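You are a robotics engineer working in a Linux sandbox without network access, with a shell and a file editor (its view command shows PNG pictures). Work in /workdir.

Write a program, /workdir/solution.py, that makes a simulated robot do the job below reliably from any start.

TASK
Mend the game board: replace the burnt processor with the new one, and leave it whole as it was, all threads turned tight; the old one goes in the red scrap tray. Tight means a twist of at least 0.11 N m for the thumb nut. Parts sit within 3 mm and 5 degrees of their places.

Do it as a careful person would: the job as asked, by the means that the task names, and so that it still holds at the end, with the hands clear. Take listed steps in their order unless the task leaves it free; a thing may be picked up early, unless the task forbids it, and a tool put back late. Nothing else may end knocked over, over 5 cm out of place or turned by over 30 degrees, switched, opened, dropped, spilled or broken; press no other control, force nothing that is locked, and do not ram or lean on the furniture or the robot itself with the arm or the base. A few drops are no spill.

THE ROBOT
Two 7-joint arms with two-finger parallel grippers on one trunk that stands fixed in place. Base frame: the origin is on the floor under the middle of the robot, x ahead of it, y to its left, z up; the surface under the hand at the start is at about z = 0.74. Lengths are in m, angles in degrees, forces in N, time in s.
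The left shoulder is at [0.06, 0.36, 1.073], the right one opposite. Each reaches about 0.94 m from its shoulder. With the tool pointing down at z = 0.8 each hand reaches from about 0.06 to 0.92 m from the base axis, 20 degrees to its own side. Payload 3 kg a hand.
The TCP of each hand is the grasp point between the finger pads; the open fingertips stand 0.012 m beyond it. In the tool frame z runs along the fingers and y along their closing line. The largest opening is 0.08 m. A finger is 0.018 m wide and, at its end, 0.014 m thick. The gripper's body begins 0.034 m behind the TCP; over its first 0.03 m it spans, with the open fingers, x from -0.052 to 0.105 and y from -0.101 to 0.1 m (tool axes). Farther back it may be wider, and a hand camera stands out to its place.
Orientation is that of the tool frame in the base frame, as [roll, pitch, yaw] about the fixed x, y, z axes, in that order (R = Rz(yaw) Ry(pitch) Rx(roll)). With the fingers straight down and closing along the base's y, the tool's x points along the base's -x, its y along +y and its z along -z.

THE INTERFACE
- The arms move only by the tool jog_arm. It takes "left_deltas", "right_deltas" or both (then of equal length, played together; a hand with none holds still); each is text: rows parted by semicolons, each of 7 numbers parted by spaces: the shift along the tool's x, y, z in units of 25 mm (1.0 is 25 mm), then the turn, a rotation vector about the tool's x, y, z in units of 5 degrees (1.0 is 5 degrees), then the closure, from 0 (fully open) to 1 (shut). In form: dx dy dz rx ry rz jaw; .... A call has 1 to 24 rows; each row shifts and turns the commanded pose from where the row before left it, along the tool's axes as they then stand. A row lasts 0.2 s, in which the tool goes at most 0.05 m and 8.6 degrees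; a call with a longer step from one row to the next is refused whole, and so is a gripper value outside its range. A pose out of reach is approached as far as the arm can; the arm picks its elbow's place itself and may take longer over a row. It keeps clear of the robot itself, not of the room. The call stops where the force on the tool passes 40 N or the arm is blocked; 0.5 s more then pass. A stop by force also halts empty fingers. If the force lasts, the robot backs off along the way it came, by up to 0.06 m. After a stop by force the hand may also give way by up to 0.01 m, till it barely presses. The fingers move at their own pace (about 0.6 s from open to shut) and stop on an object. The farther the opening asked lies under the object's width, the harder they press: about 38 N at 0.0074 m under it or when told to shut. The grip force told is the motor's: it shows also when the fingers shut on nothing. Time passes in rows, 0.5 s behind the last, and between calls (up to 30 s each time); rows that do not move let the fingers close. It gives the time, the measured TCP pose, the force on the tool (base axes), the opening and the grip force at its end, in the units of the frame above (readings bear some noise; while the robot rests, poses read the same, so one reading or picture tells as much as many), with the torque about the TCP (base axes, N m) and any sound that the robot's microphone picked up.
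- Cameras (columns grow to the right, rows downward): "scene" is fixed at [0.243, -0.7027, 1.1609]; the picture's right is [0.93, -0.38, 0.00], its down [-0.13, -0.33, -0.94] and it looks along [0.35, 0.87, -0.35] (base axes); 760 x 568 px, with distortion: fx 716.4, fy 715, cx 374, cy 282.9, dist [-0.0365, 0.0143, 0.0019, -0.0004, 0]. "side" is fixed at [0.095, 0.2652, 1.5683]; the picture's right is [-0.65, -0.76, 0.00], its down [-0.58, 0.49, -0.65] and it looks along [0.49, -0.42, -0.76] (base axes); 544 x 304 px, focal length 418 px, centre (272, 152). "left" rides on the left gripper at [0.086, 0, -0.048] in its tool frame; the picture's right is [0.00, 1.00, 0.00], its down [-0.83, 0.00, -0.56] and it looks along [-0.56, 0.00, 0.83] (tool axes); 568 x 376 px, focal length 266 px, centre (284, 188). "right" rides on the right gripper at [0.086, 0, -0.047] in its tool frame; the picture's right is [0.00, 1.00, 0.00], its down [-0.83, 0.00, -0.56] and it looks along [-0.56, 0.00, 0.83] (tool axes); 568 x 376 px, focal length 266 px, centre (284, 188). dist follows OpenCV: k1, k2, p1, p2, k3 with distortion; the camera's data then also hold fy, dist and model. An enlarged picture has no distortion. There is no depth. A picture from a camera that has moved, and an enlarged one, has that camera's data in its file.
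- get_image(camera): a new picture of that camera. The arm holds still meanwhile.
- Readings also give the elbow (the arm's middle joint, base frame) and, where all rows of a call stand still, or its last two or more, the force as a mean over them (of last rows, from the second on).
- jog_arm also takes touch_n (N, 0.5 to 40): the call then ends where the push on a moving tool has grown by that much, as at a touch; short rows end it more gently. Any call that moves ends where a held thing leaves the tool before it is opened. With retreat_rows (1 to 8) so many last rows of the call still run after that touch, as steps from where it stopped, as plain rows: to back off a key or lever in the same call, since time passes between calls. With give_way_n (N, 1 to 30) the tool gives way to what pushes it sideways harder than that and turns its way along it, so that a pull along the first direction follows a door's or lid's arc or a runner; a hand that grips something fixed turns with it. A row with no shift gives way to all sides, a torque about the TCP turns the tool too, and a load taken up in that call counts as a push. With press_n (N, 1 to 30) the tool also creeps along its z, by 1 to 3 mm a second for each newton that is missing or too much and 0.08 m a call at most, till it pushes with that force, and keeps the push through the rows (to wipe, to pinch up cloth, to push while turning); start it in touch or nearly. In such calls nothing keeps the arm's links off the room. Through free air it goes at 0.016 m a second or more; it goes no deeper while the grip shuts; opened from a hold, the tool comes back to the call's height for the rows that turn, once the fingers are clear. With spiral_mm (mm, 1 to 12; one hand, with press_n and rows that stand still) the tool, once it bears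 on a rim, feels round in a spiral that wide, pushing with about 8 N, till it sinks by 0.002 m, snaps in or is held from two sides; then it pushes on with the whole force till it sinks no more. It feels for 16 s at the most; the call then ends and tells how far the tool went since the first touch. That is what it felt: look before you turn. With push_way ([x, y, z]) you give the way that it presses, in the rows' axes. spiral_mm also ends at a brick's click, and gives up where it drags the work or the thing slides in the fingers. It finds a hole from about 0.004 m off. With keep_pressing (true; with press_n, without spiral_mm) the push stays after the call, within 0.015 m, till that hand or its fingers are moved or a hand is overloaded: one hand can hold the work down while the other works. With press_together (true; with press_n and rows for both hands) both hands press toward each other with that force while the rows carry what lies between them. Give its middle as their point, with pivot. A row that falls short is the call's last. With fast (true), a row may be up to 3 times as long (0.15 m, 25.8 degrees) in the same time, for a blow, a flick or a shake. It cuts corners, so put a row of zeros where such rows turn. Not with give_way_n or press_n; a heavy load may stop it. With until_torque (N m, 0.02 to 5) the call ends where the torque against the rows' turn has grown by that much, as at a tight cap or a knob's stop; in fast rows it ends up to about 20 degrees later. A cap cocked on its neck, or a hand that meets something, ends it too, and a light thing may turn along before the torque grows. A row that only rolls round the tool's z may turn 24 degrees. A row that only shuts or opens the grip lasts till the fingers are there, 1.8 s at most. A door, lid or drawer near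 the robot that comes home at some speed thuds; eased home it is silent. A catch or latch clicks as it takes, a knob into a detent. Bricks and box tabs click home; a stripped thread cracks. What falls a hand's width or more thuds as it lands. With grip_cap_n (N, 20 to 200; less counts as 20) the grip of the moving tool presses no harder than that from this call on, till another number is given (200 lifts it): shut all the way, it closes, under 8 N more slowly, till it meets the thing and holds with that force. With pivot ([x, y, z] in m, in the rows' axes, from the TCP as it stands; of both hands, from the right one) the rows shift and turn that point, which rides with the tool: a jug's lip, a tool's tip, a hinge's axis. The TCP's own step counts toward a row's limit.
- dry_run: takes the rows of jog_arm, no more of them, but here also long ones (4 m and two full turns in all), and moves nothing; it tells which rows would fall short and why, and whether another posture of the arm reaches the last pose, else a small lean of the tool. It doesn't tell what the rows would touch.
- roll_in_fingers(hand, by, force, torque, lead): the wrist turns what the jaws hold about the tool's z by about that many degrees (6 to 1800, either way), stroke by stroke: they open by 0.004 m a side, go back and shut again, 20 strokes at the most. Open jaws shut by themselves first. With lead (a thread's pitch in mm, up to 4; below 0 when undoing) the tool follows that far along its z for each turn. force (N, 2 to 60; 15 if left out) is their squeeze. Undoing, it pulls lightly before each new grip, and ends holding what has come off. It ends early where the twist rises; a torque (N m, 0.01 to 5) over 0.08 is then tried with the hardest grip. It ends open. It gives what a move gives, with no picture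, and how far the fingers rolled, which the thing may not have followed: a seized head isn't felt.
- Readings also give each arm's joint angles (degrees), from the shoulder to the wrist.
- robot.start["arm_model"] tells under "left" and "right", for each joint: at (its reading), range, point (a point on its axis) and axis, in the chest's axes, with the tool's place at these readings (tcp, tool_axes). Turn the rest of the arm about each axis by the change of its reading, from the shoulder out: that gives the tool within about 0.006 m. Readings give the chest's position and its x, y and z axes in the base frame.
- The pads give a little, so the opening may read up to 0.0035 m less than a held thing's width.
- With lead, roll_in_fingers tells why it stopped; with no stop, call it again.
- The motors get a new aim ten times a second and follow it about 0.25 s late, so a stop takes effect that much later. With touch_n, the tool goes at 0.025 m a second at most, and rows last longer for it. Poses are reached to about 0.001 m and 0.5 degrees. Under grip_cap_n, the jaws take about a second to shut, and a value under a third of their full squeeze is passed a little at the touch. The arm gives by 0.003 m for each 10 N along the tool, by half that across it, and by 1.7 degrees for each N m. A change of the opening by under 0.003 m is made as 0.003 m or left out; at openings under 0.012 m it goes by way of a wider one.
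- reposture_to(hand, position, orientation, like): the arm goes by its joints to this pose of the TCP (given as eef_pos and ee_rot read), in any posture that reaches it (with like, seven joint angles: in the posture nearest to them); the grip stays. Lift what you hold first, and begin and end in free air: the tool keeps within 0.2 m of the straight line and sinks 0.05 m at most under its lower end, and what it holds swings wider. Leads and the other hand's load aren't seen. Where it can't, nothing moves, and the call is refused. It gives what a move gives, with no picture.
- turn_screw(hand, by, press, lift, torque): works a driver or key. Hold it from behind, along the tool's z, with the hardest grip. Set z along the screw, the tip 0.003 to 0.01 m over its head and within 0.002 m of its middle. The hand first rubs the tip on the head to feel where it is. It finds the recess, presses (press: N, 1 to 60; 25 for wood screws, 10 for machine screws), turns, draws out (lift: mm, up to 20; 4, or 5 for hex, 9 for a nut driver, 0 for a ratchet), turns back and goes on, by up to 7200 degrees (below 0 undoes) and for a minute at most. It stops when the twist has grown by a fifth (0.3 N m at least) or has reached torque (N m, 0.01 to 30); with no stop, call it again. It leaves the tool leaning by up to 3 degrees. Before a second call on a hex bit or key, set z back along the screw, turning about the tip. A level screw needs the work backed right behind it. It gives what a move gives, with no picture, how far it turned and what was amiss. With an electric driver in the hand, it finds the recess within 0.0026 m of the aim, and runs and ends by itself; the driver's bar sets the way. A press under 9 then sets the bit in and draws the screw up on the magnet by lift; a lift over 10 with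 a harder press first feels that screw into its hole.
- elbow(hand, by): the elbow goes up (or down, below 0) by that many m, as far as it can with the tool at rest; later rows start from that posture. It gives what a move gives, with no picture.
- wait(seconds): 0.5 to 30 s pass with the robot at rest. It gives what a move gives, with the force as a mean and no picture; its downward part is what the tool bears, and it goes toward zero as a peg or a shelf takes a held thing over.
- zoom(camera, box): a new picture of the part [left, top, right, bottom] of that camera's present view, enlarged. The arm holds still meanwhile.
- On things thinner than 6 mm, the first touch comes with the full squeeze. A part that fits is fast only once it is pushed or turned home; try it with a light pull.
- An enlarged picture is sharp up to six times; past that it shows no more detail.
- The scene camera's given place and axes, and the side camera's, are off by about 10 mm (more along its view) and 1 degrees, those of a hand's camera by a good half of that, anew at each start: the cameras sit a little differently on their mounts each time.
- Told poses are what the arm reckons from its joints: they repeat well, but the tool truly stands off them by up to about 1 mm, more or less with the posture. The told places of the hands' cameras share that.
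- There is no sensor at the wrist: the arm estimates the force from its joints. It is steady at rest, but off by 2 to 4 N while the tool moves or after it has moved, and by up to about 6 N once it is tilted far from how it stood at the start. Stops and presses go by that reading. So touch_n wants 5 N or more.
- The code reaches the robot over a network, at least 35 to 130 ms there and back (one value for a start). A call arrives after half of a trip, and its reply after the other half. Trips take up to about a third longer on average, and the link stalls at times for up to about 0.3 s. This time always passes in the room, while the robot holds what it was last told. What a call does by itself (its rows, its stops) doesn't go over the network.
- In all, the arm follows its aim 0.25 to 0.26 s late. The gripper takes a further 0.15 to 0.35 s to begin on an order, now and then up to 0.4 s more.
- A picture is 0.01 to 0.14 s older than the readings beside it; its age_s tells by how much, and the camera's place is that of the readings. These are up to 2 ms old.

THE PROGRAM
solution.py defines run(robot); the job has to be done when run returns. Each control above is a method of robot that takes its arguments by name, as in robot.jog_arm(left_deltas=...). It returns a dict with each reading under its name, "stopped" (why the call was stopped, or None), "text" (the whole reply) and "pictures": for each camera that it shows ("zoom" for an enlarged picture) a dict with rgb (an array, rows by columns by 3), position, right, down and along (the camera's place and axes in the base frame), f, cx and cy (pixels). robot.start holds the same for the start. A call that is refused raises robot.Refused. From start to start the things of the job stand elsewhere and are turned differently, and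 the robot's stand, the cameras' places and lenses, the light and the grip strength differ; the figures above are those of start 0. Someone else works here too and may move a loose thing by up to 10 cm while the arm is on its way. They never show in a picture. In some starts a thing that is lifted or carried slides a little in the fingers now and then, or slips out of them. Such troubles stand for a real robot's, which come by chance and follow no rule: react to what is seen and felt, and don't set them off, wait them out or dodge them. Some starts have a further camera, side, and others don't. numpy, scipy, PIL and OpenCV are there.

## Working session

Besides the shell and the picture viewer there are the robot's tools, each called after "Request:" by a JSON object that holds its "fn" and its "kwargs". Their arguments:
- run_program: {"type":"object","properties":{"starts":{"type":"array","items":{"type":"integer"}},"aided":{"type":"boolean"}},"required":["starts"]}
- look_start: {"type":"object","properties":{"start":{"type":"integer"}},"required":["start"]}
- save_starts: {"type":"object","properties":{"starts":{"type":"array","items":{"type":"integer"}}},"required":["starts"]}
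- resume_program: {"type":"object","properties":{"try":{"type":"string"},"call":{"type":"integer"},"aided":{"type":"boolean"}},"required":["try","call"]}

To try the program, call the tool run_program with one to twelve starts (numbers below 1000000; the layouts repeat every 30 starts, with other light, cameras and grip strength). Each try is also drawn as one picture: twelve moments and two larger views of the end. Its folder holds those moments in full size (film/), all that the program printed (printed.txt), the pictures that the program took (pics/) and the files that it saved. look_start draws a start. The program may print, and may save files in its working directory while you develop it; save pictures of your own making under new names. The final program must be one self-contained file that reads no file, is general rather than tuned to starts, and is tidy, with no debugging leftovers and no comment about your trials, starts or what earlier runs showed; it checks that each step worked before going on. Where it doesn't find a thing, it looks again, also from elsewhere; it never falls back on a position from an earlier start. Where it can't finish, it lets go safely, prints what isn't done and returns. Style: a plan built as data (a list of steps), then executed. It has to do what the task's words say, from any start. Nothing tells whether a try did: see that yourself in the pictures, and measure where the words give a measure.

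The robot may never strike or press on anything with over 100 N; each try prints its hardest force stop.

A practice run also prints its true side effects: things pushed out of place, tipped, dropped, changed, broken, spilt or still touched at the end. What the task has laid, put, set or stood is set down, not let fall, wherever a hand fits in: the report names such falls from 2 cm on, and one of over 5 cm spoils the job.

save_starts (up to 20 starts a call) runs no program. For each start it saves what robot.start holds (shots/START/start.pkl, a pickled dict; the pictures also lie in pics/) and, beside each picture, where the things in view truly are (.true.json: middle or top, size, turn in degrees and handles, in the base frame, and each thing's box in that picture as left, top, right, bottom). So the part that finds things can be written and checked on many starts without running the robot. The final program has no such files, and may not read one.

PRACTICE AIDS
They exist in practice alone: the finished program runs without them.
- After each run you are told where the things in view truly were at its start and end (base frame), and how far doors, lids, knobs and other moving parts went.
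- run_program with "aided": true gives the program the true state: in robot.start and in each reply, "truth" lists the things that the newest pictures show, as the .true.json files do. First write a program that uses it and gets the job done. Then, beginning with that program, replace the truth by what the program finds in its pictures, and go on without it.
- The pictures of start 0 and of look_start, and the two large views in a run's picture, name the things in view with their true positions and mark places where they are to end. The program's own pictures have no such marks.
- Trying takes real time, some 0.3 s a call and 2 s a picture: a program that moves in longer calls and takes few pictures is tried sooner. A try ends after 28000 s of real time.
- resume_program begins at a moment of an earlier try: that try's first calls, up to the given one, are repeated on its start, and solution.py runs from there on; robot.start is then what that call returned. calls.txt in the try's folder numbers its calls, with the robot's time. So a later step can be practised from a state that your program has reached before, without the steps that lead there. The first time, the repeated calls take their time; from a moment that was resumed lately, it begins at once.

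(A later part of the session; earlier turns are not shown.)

Request:
{"fn": "run_program", "kwargs": {"starts": [0,1,2,4,7,11], "aided": true}}

```text
start 0: the program ran to its end; ended at 160 s after 210 calls; force stops 0; side effects: none; picture: runs/011_start0/film.png
truly, at the start (base frame, m): game board middle [0.487, -0.017, 0.776], turned -90.0 degrees; heat sink middle [0.487, 0.003, 0.775], turned -90.0 degrees; cooling fan middle [0.486, 0.003, 0.792], turned -90.0 degrees; fan guard middle [0.486, 0.003, 0.803], turned -90.0 degrees; new processor middle [0.6, -0.254, 0.756], turned -66.0 degrees; thumb nut middle [0.466, 0.023, 0.811], turned -90.0 degrees; thumb nut middle [0.507, -0.017, 0.811], turned -90.0 degrees; burnt processor middle [0.487, 0.003, 0.761], turned -90.0 degrees; game scrap top [0.587, 0.248, 0.744], turned -109.0 degrees; red scrap tray middle [0.587, 0.248, 0.755], turned -109.0 degrees; pink spares tray middle [0.6, -0.254, 0.755], turned -66.0 degrees; game board leaflet middle [0.824, -0.029, 0.873], turned -78.0 degrees; yellow cloth middle [0.639, 0.487, 0.756], its own corners [[0.615, 0.555, 0.741], [0.564, 0.472, 0.741], [0.694, 0.367, 0.741], [0.734, 0.545, 0.741]], 34% lying open; orange t-shirt middle [0.649, -0.53, 0.77], its own corners (two of the hem, then the upper outer ends) [[0.571, -0.509, 0.742], [0.638, -0.559, 0.745], [0.636, -0.615, 0.741], [0.593, -0.441, 0.741]], the middle of its top edge [0.746, -0.555, 0.749], 18% lying open
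truly, at the end (base frame, m): game board middle [0.486, -0.017, 0.776], turned -90.0 degrees; heat sink middle [0.486, 0.003, 0.775], turned -90.0 degrees; cooling fan middle [0.486, 0.003, 0.792], turned -90.0 degrees; fan guard middle [0.487, 0.004, 0.803], turned -90.0 degrees; new processor middle [0.6, -0.254, 0.756], turned -66.0 degrees; thumb nut middle [0.466, 0.023, 0.811], turned -90.0 degrees; thumb nut middle [0.506, -0.017, 0.811], turned -90.0 degrees; burnt processor middle [0.486, 0.003, 0.761], turned -90.0 degrees; game scrap top [0.587, 0.248, 0.744], turned -109.0 degrees; red scrap tray middle [0.587, 0.248, 0.755], turned -109.0 degrees; yellow cloth middle [0.639, 0.487, 0.756], its own corners [[0.615, 0.555, 0.741], [0.564, 0.472, 0.741], [0.694, 0.367, 0.741], [0.734, 0.545, 0.741]], 34% lying open; pink spares tray middle [0.6, -0.254, 0.755], turned -66.0 degrees; game board leaflet middle [0.824, -0.029, 0.873], turned -78.0 degrees; teal handheld middle [0.57, 0.66, 0.749], turned 0.0 degrees; brown mailer right inner wall middle [0.426, 0.72, 0.741], turned to 0.0 degrees (shut 90.0, open 0.0)
truly, parts that move: brown mailer right inner wall turns from 90 (shut) to 0 (open) degrees: 0 at the start, 0 to 0 on the way, 0 at the end

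start 1: the program crashed; ended at 0 s after 1 calls; force stops 0; side effects: none; picture: runs/011_start1/film.png
truly, at the start (base frame, m): game board middle [0.496, -0.065, 0.776], turned -122.0 degrees; heat sink middle [0.507, -0.048, 0.775], turned -122.0 degrees; cooling fan middle [0.506, -0.048, 0.792], turned -122.0 degrees; fan guard middle [0.507, -0.048, 0.803], turned -122.0 degrees; new processor middle [0.604, -0.427, 0.756], turned -85.0 degrees; thumb nut middle [0.5, -0.021, 0.811], turned -122.0 degrees; thumb nut middle [0.513, -0.076, 0.811], turned -122.0 degrees; burnt processor middle [0.507, -0.048, 0.761], turned -122.0 degrees; game scrap top [0.608, 0.19, 0.744], turned -86.0 degrees; pink spares tray middle [0.604, -0.427, 0.755], turned -85.0 degrees; red scrap tray middle [0.608, 0.19, 0.755], turned -86.0 degrees; yellow cloth middle [0.639, 0.387, 0.756], its own corners [[0.615, 0.455, 0.741], [0.564, 0.372, 0.741], [0.694, 0.267, 0.741], [0.734, 0.445, 0.741]], 34% lying open; orange t-shirt middle [0.649, -0.63, 0.77], its own corners (two of the hem, then the upper outer ends) [[0.571, -0.609, 0.742], [0.638, -0.659, 0.745], [0.636, -0.715, 0.741], [0.593, -0.541, 0.741]], the middle of its top edge [0.746, -0.655, 0.749], 18% lying open; game board leaflet middle [0.846, -0.207, 0.873], turned -90.0 degrees
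truly, at the end (base frame, m): game board middle [0.496, -0.065, 0.776], turned -122.0 degrees; heat sink middle [0.507, -0.048, 0.775], turned -122.0 degrees; cooling fan middle [0.506, -0.048, 0.792], turned -122.0 degrees; fan guard middle [0.507, -0.048, 0.803], turned -122.0 degrees; new processor middle [0.604, -0.427, 0.756], turned -85.0 degrees; thumb nut middle [0.5, -0.021, 0.811], turned -122.0 degrees; thumb nut middle [0.513, -0.076, 0.811], turned -122.0 degrees; burnt processor middle [0.507, -0.048, 0.761], turned -122.0 degrees; game scrap top [0.608, 0.19, 0.744], turned -86.0 degrees; pink spares tray middle [0.604, -0.427, 0.755], turned -85.0 degrees; red scrap tray middle [0.608, 0.19, 0.755], turned -86.0 degrees; yellow cloth middle [0.639, 0.387, 0.756], its own corners [[0.615, 0.455, 0.741], [0.564, 0.372, 0.741], [0.694, 0.267, 0.741], [0.734, 0.445, 0.741]], 34% lying open; orange t-shirt middle [0.649, -0.63, 0.77], its own corners (two of the hem, then the upper outer ends) [[0.571, -0.609, 0.742], [0.638, -0.659, 0.745], [0.636, -0.715, 0.741], [0.593, -0.541, 0.741]], the middle of its top edge [0.746, -0.655, 0.749], 18% lying open; game board leaflet middle [0.846, -0.207, 0.873], turned -90.0 degrees
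Traceback (most recent call last):
  File "solution.py", line 112, in run
    L.to([0.45,0.38,1.0],0); R.to([0.45,-0.38,1.0],0)
    ~~~~^^^^^^^^^^^^^^^^^^^
  File "solution.py", line 26, in to
    r = s.go(p, down(yaw), **kw)
  File "solution.py", line 59, in go
    r = s.jog(rows[i:i+24], **kw)
  File "solution.py", line 49, in jog
    r = s.take(s.robot.jog_arm(**{s.side+'_deltas': txt}, **kw))
               ~~~~~~~~~~~~~~~^^^^^^^^^^^^^^^^^^^^^^^^^^^^^^^^^
Refused: -0.00125 is not a number from 0 to 1

start 2: the program ran to its end; ended at 226 s after 167 calls; force stops 0; side effects: none; picture: runs/011_start2/film.png
truly, at the start (base frame, m): game board middle [0.517, 0.112, 0.776], turned -56.0 degrees; heat sink middle [0.506, 0.129, 0.775], turned -56.0 degrees; cooling fan middle [0.506, 0.129, 0.792], turned -56.0 degrees; fan guard middle [0.506, 0.129, 0.803], turned -56.0 degrees; new processor middle [0.548, -0.217, 0.756], turned -111.0 degrees; thumb nut middle [0.478, 0.134, 0.811], turned -56.0 degrees; thumb nut middle [0.534, 0.124, 0.811], turned -56.0 degrees; burnt processor middle [0.506, 0.129, 0.761], turned -56.0 degrees; game scrap top [0.565, 0.336, 0.744], turned -100.0 degrees; pink spares tray middle [0.548, -0.217, 0.755], turned -111.0 degrees; red scrap tray middle [0.565, 0.336, 0.755], turned -100.0 degrees; yellow cloth middle [0.59, 0.536, 0.756], its own corners [[0.565, 0.605, 0.741], [0.514, 0.522, 0.741], [0.644, 0.417, 0.741], [0.684, 0.595, 0.741]], 34% lying open; game board leaflet middle [0.837, 0.139, 0.873], turned -86.0 degrees; orange t-shirt middle [0.598, -0.48, 0.77], its own corners (two of the hem, then the upper outer ends) [[0.521, -0.46, 0.742], [0.588, -0.509, 0.745], [0.586, -0.566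, 0.741], [0.543, -0.391, 0.741]], the middle of its top edge [0.696, -0.505, 0.749], 18% lying open; teal handheld middle [0.52, 0.71, 0.749], turned 0.0 degrees
truly, at the end (base frame, m): game board middle [0.517, 0.112, 0.776], turned -56.0 degrees; heat sink middle [0.506, 0.129, 0.775], turned -56.0 degrees; cooling fan middle [0.505, 0.129, 0.792], turned -56.0 degrees; fan guard middle [0.505, 0.129, 0.803], turned -56.0 degrees; new processor middle [0.548, -0.217, 0.756], turned -111.0 degrees; thumb nut middle [0.478, 0.134, 0.811], turned -56.0 degrees; thumb nut middle [0.533, 0.124, 0.811], turned -56.0 degrees; burnt processor middle [0.505, 0.129, 0.761], turned -56.0 degrees; game scrap top [0.565, 0.336, 0.744], turned -100.0 degrees; red scrap tray middle [0.565, 0.336, 0.755], turned -100.0 degrees; yellow cloth middle [0.59, 0.536, 0.756], its own corners [[0.565, 0.605, 0.741], [0.514, 0.522, 0.741], [0.644, 0.417, 0.741], [0.684, 0.595, 0.741]], 34% lying open; game board leaflet middle [0.837, 0.139, 0.873], turned -86.0 degrees; pink spares tray middle [0.548, -0.217, 0.755], turned -111.0 degrees; teal handheld middle [0.52, 0.71, 0.749], turned 0.0 degrees

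start 4: the program ran to its end; ended at 196 s after 167 calls; force stops 0; side effects: none; picture: runs/011_start4/film.png
truly, at the start (base frame, m): game board middle [0.556, 0.015, 0.776], turned -124.0 degrees; heat sink middle [0.567, 0.032, 0.775], turned -124.0 degrees; cooling fan middle [0.567, 0.032, 0.792], turned -124.0 degrees; fan guard middle [0.567, 0.032, 0.803], turned -124.0 degrees; new processor middle [0.598, -0.192, 0.756], turned -90.0 degrees; thumb nut middle [0.562, 0.06, 0.811], turned -124.0 degrees; thumb nut middle [0.572, 0.004, 0.811], turned -124.0 degrees; burnt processor middle [0.567, 0.032, 0.761], turned -124.0 degrees; game scrap top [0.605, 0.272, 0.744], turned -118.0 degrees; red scrap tray middle [0.605, 0.272, 0.755], turned -118.0 degrees; pink spares tray middle [0.598, -0.192, 0.755], turned -90.0 degrees; yellow cloth middle [0.64, 0.536, 0.756], its own corners [[0.615, 0.605, 0.741], [0.564, 0.522, 0.741], [0.694, 0.417, 0.741], [0.734, 0.595, 0.741]], 34% lying open; game board leaflet middle [0.874, -0.015, 0.873], turned -96.0 degrees; orange t-shirt middle [0.648, -0.48, 0.77], its own corners (two of the hem, then the upper outer ends) [[0.571, -0.46, 0.742], [0.638, -0.509, 0.745], [0.636, -0.566, 0.741], [0.593, -0.391, 0.741]], the middle of its top edge [0.746, -0.505, 0.749], 18% lying open
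truly, at the end (base frame, m): game board middle [0.556, 0.015, 0.776], turned -124.0 degrees; heat sink middle [0.567, 0.032, 0.775], turned -124.0 degrees; cooling fan middle [0.567, 0.032, 0.792], turned -124.0 degrees; fan guard middle [0.567, 0.032, 0.803], turned -124.0 degrees; new processor middle [0.598, -0.192, 0.756], turned -90.0 degrees; thumb nut middle [0.562, 0.06, 0.811], turned -124.0 degrees; thumb nut middle [0.572, 0.004, 0.811], turned -124.0 degrees; burnt processor middle [0.567, 0.032, 0.761], turned -124.0 degrees; game scrap top [0.605, 0.272, 0.744], turned -118.0 degrees; red scrap tray middle [0.605, 0.272, 0.755], turned -118.0 degrees; pink spares tray middle [0.598, -0.192, 0.755], turned -90.0 degrees; game board leaflet middle [0.874, -0.015, 0.873], turned -96.0 degrees; yellow cloth middle [0.64, 0.536, 0.756], its own corners [[0.615, 0.605, 0.741], [0.564, 0.522, 0.741], [0.694, 0.417, 0.741], [0.734, 0.595, 0.741]], 34% lying open; teal handheld middle [0.57, 0.71, 0.749], turned 0.0 degrees

start 7: the program ran to its end; ended at 221 s after 173 calls; force stops 0; side effects: none; picture: runs/011_start7/film.png
truly, at the start (base frame, m): game board middle [0.592, 0.072, 0.776], turned -81.0 degrees; heat sink middle [0.589, 0.092, 0.775], turned -81.0 degrees; cooling fan middle [0.589, 0.092, 0.792], turned -81.0 degrees; fan guard middle [0.589, 0.092, 0.803], turned -81.0 degrees; new processor middle [0.555, -0.31, 0.756], turned -120.0 degrees; thumb nut middle [0.566, 0.108, 0.811], turned -81.0 degrees; thumb nut middle [0.612, 0.075, 0.811], turned -81.0 degrees; burnt processor middle [0.589, 0.092, 0.761], turned -81.0 degrees; game scrap top [0.541, 0.271, 0.744], turned -79.0 degrees; red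 scrap tray middle [0.541, 0.271, 0.755], turned -79.0 degrees; yellow cloth middle [0.589, 0.487, 0.756], its own corners [[0.565, 0.555, 0.741], [0.514, 0.472, 0.741], [0.644, 0.367, 0.741], [0.684, 0.545, 0.741]], 34% lying open; pink spares tray middle [0.555, -0.31, 0.755], turned -120.0 degrees; game board leaflet middle [0.801, -0.044, 0.873], turned -90.0 degrees
truly, at the end (base frame, m): game board middle [0.591, 0.072, 0.776], turned -81.0 degrees; heat sink middle [0.588, 0.092, 0.775], turned -81.0 degrees; cooling fan middle [0.588, 0.092, 0.792], turned -81.0 degrees; fan guard middle [0.588, 0.092, 0.803], turned -81.0 degrees; new processor middle [0.555, -0.31, 0.756], turned -120.0 degrees; thumb nut middle [0.566, 0.108, 0.811], turned -81.0 degrees; thumb nut middle [0.611, 0.075, 0.811], turned -81.0 degrees; burnt processor middle [0.588, 0.092, 0.761], turned -81.0 degrees; game scrap top [0.541, 0.271, 0.744], turned -79.0 degrees; red scrap tray middle [0.541, 0.271, 0.755], turned -79.0 degrees; game board leaflet middle [0.801, -0.044, 0.873], turned -90.0 degrees; yellow cloth middle [0.589, 0.487, 0.756], its own corners [[0.565, 0.555, 0.741], [0.514, 0.472, 0.741], [0.644, 0.367, 0.741], [0.684, 0.545, 0.741]], 34% lying open; teal handheld middle [0.52, 0.66, 0.749], turned 0.0 degrees; brown mailer right inner wall middle [0.376, 0.719, 0.741], turned to 0.0 degrees (shut 90.0, open 0.0); pink spares tray middle [0.555, -0.31, 0.755], turned -120.0 degrees
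truly, parts that move: brown mailer right inner wall turns from 90 (shut) to 0 (open) degrees: 0 at the start, 0 to 0 on the way, 0 at the end

start 11: the program ran to its end; ended at 176 s after 168 calls; force stops 0; side effects: none; picture: runs/011_start11/film.png
truly, at the start (base frame, m): game board middle [0.52, -0.096, 0.776], turned -105.0 degrees; heat sink middle [0.526, -0.077, 0.775], turned -105.0 degrees; cooling fan middle [0.526, -0.077, 0.792], turned -105.0 degrees; fan guard middle [0.526, -0.076, 0.803], turned -105.0 degrees; new processor middle [0.608, -0.37, 0.756], turned -97.0 degrees; thumb nut middle [0.512, -0.052, 0.811], turned -105.0 degrees; thumb nut middle [0.54, -0.101, 0.811], turned -105.0 degrees; game scrap top [0.593, 0.203, 0.744], turned -82.0 degrees; red scrap tray middle [0.593, 0.203, 0.755], turned -82.0 degrees; pink spares tray middle [0.608, -0.37, 0.755], turned -97.0 degrees; yellow cloth middle [0.639, 0.387, 0.756], its own corners [[0.615, 0.455, 0.741], [0.564, 0.372, 0.741], [0.694, 0.267, 0.741], [0.734, 0.445, 0.741]], 34% lying open; game board leaflet middle [0.832, -0.185, 0.873], turned -75.0 degrees; orange t-shirt middle [0.649, -0.63, 0.77], its own corners (two of the hem, then the upper outer ends) [[0.571, -0.609, 0.742], [0.638, -0.659, 0.745], [0.636, -0.715, 0.741], [0.593, -0.541, 0.741]], the middle of its top edge [0.746, -0.655, 0.749], 18% lying open
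truly, at the end (base frame, m): game board middle [0.52, -0.096, 0.776], turned -105.0 degrees; heat sink middle [0.525, -0.076, 0.775], turned -105.0 degrees; cooling fan middle [0.525, -0.076, 0.792], turned -105.0 degrees; fan guard middle [0.525, -0.076, 0.803], turned -105.0 degrees; new processor middle [0.608, -0.37, 0.756], turned -97.0 degrees; thumb nut middle [0.511, -0.052, 0.811], turned -105.0 degrees; thumb nut middle [0.539, -0.101, 0.811], turned -105.0 degrees; game scrap top [0.593, 0.203, 0.744], turned -82.0 degrees; red scrap tray middle [0.593, 0.203, 0.755], turned -82.0 degrees; yellow cloth middle [0.639, 0.387, 0.756], its own corners [[0.615, 0.455, 0.741], [0.564, 0.372, 0.741], [0.694, 0.267, 0.741], [0.734, 0.445, 0.741]], 34% lying open; teal handheld middle [0.57, 0.56, 0.749], turned 0.0 degrees; game board leaflet middle [0.832, -0.185, 0.873], turned -75.0 degrees; brown mailer right inner wall middle [0.426, 0.62, 0.741], turned to 0.0 degrees (shut 90.0, open 0.0); pink spares tray middle [0.608, -0.37, 0.755], turned -97.0 degrees; brown mailer right outer wall middle [0.426, 0.685, 0.741], turned to -0.0 degrees (shut 90.0, open 0.0); brown mailer right back ear middle [0.51, 0.693, 0.741], turned to 0.0 degrees (shut 90.0, open 0.0)
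truly, parts that move: brown mailer right inner wall turns from 90 (shut) to 0 (open) degrees: 0 at the start, 0 to 0 on the way, 0 at the end; brown mailer right outer wall turns from 90 (shut) to 0 (open) degrees: -0 at the start, -0 to -0 on the way, -0 at the end; brown mailer right back ear turns from 90 (shut) to 0 (open) degrees: 0 at the start, 0 to 0 on the way, 0 at the end; brown mailer right front ear turns from 90 (shut) to 0 (open) degrees: -0 at the start, -0 to -0 on the way, -0 at the end
```

```bash
cd /workdir; ls; ls dev runs; cat dev/base.py; cat dev/e9.py
```

```text
dev
pics
runs
shots
solution.py
start0
summ.py
dev:
base.py
e1.py
e2.py
e3.py
e4.py
e5.py
e6.py
e7.py
e8.py
e9.py
sheet.py

runs:
003_start0
004_start0
005_start0
006_start0
006_start30
006_start60
006_start90
007_start0
008_start0
009_start0
010_start0
011_start0
011_start1
011_start11
011_start2
011_start4
011_start7
import math, pickle
import numpy as np, cv2
from scipy.spatial.transform import Rotation as Rot
_log = open('log.txt','w')
def log(*a):
    print(*a, file=_log, flush=True)

def down(yaw, pitch=0.0):
    return (Rot.from_euler('z', yaw, degrees=True) * Rot.from_euler('xyz', [180, 0, 180], degrees=True) * Rot.from_euler('y', pitch, degrees=True)).as_matrix()

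class Arm:
    def __init__(s, robot, side):
        s.robot, s.side = robot, side
        s.take(robot.start); s.jaw = 1 - s.width/0.08
        s.sync()
    def sync(s):
        s.cp, s.cR = s.p.copy(), s.R.copy()
    def yaw(s):
        az = math.degrees(math.atan2(s.p[1]-(0.36 if s.side=='left' else -0.36), s.p[0]-0.06))
        guess = az + (s.q[6] if s.side=='left' else -s.q[6])
        y = math.degrees(math.atan2(-s.cR[1,0], -s.cR[0,0]))
        return y + 360*round((guess-y)/360)
    def to(s, p, yaw, **kw):
        d = yaw - s.yaw()
        if abs(d) > 40: s.roll(-d)
        r = s.go(p, down(yaw), **kw)
        if 'out of reach' in r['text']: raise RuntimeError(r['text'])
        if r['stopped'] and 'touch_n' not in kw: raise RuntimeError(r['stopped'])
        if not r['stopped'] and np.linalg.norm(s.p-s.cp) > 0.0016 and abs(s.f[2])<4:
            s.say('resync'); s.sync(); r = s.go(p, down(yaw), **kw)
        return r
    def take(s, r):
        s.r = r
        s.p = np.array(r[s.side+'_eef_pos']); s.R = Rot.from_euler('xyz', r[s.side+'_ee_rot'], degrees=True).as_matrix()
        s.f = np.array(r[s.side+'_ft_force']); s.width = r[s.side+'_width']; s.q = np.array(r[s.side+'_joint angles'])
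        return r
    def rows(s, p, R, step=0.04, turn=7.5, jaw=None):
        p = np.array(p, float)
        rv = Rot.from_matrix(s.cR.T @ R).as_rotvec()
        n = max(1, math.ceil(np.linalg.norm(p - s.cp)/step), math.ceil(np.degrees(np.linalg.norm(rv))/turn))
        out = []
        for i in range(n):
            Ri = s.cR @ Rot.from_rotvec(rv*i/n).as_matrix()
            out.append([*(Ri.T @ (p - s.cp)/n/0.025), *(np.degrees(rv)/n/5), s.jaw if jaw is None else jaw])
        return out
    def jog(s, rows, **kw):
        txt = '; '.join(' '.join('%.5f' % v for v in r) for r in rows)
        s.jaw = rows[-1][6]
        r = s.take(s.robot.jog_arm(**{s.side+'_deltas': txt}, **kw))
        for row in rows:
            s.cp = s.cp + s.cR @ np.array(row[:3])*0.025
            s.cR = s.cR @ Rot.from_rotvec(np.array(row[3:6])*5, degrees=True).as_matrix()
        if r['stopped'] or 'press_n' in kw or 'out of reach' in r['text']: s.sync()
        return r
    def go(s, p, R=None, step=0.04, turn=7.5, jaw=None, **kw):
        R = s.cR if R is None else R
        rows = s.rows(p, R, step, turn, jaw)
        for i in range(0, len(rows), 24):
            r = s.jog(rows[i:i+24], **kw)
            if r['stopped']: break
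        return r
    def grip(s, width, n=1, **kw):
        return s.jog([[0]*6+[1-width/0.08]]*n, **kw)
    def roll(s, deg, rise=0.0, **kw):
        n = math.ceil(abs(deg)/23.9)
        return s.jog([[0,0,-rise/n/0.025,0,0,deg/n/5,s.jaw]]*n, **kw)
    def say(s, tag):
        log(tag, 't=%.1f'%s.r['time'], s.p.round(4), 'err', ((s.p-s.cp)*1000).round(1), s.r[s.side+'_ee_rot'], 'F', s.f, 'M', s.r[s.side+'_moment'], 'w', s.width, 'g', s.r[s.side+'_grasp_force'], 'j7', s.q[6], (s.r['stopped'] or '')[:90])
        x=[l for l in s.r['text'].split('\n') if not l.startswith(('left_','right_','chest','time','stopped','stops so')) and 'joints allow' not in l]
        if x: log('    ',x)

def save(name, pic):
    pickle.dump(pic, open(name+'.pkl','wb'))
    cv2.imwrite(name+'.png', pic['rgb'][:,:,::-1])
def proj(pic, P):
    d = np.asarray(P,float) - pic['position']
    z = d @ pic['along']
    return np.stack([pic['cx'] + pic['f']*(d@pic['right'])/z, pic['cy'] + pic['f']*(d@pic['down'])/z], -1)
def zoom_at(robot, side, pic, P, half):
    u, v = proj(pic, P)
    u=min(max(u,half*1.5),568-half*1.5); v=min(max(v,half),376-half)
    return robot.zoom(camera=side, box=[int(u-half*1.5), int(v-half), int(u+half*1.5), int(v+half)])['pictures']['zoom']
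def truth(r, *names):
    for t in r.get('truth', []):
        if any(n in t['name'] for n in names) and 'leaflet' not in t['name']: log('   T', t['name'], t.get('centre'), t.get('yaw'), t.get('tilt'), t.get('foot_top_z'))
def snap(robot, side, name, P=None, half=60):
    r = robot.get_image(camera=side); p = r['pictures'][side]; save(name, p)
    if P is not None: save(name+'z', zoom_at(robot, side, p, P, half))
    return r
def settle(A, p, yaw, tol=0.0004, n=4):
    A.to(p,yaw)
    for i in range(n):
        e=np.array(p)-A.p
        if np.hypot(*e[:2])<tol and abs(e[2])<0.0008: break
        A.go(A.cp+0.6*e); A.cp=np.array(p,float)
    A.say('settled %d'%i)
def find(r,name):
    return [t for t in r['truth'] if t['name']==name]
DATA=[]
def rec(robot,A,tag,P=None,half=60):
    A.jog([[0]*6+[A.jaw]])
    r=robot.get_image(camera=A.side); p=r['pictures'][A.side]
    d=dict(tag=tag,side=A.side,pic=p,read={k:v for k,v in A.r.items() if k not in('pictures','truth','text')},truth=r['truth'],keys=list(r))
    if P is not None: d['zoom']=zoom_at(robot,A.side,p,P,half)
    DATA.append(d); pickle.dump(DATA,open('data.pkl','wb'))
def run(robot):
    R = Arm(robot,'right'); L = Arm(robot,'left')
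    g=find(robot.start,'fan guard')[0]; C=np.array(g['centre'][:2]); psi=g['yaw']+90
    n=find(robot.start,'new processor')[0]; P=np.array(n['centre'][:2])
    nuts=[np.array(t['centre'][:2]) for t in find(robot.start,'thumb nut')]
    variant={-90:0,-122:1,-56:2,-124:3,-81:4,-105:5}[int(g['yaw'])]
    L.to([0.45,0.38,1.0],0); R.to([0.45,-0.38,1.0],0)
    for A,sg in ((L,-1),(R,1)):
        home=A.cp.copy()
        A.to([0.42,-sg*0.3,0.86],0)
        for w in (0.08,0.05,0.02):
            A.grip(w); rec(robot,A,'fingers',A.p,70 if w<0.06 else 100)
        A.grip(0.08); A.to([0.42,-sg*0.3,0.92],0)
        for k,(y,z) in enumerate([(0,0.95),(0,0.88),(60,0.88),(120,0.90),(180,0.88),(180,0.95),(90,0.86)]):
            A.to([*C,z],sg*y); rec(robot,A,'board',[*C,0.80],80)
        A.to([*C,0.90],0)
        for pitch in (-20,20):
            A.go([*C,0.89],down(0,pitch)); rec(robot,A,'tilt',[*C,0.80],80)
        A.go([*C,0.92],down(0))
        if A is R:
            for y,z in [(0,0.90),(0,0.82),(90,0.82),(180,0.82)]:
                A.to([*P,max(z,A.cp[2])],y); A.to([*P,z],y); rec(robot,A,'new',[*P,0.76],45)
            A.to([*P,0.92],0)
        A.to(home,0)
    N=nuts[0]
    R.to([*N,0.87],-20,jaw=1-0.028/0.08); settle(R,[*N,0.8198],-20)
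    truth(robot.get_image(camera='right'),'nut')
    R.grip(0.0,grip_cap_n=25); R.say('shut')
    for i in range(5):
        R.jog([[0,0,0,0,0,-0.8,1]]); R.say('undo')
    truth(robot.get_image(camera='right'),'nut')
    R.roll(-180); R.say('undone'); truth(robot.get_image(camera='right'),'nut')
    if variant<2:
        for i in range(2):
            R.jog([[0,0,0,0,0,1.6,1]]*(20 if i==0 else 8),until_torque=0.12); R.say('turn')
            truth(robot.get_image(camera='right'),'nut','game board')
            if R.r['stopped']: break
        for cap in (20,30,200):
            R.grip(0.026); R.roll(-60); R.grip(0.0,grip_cap_n=cap); R.say('cap')
            for i in range(8):
                R.jog([[0,0,0,0,0,1.6,1]]); R.say('step')
                if i%2: truth(robot.get_image(camera='right'),'nut')
    else:
        R.grip(0.026,grip_cap_n=200)
        for tq in [(0.13,0.2,0.3),(0.2,0.4),(0.16,0.25,0.6),(0.3,1.0)][variant-2]:
            R.take(robot.roll_in_fingers(hand='right',by=400,lead=0.7,force=15,torque=tq)); R.sync(); R.say('roll %g'%tq)
            truth(robot.get_image(camera='right'),'nut','game board')
    truth(robot.get_image(camera='right'),'nut','game board')
    R.grip(0.03); R.go(R.cp+[0,0,0.06])
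```

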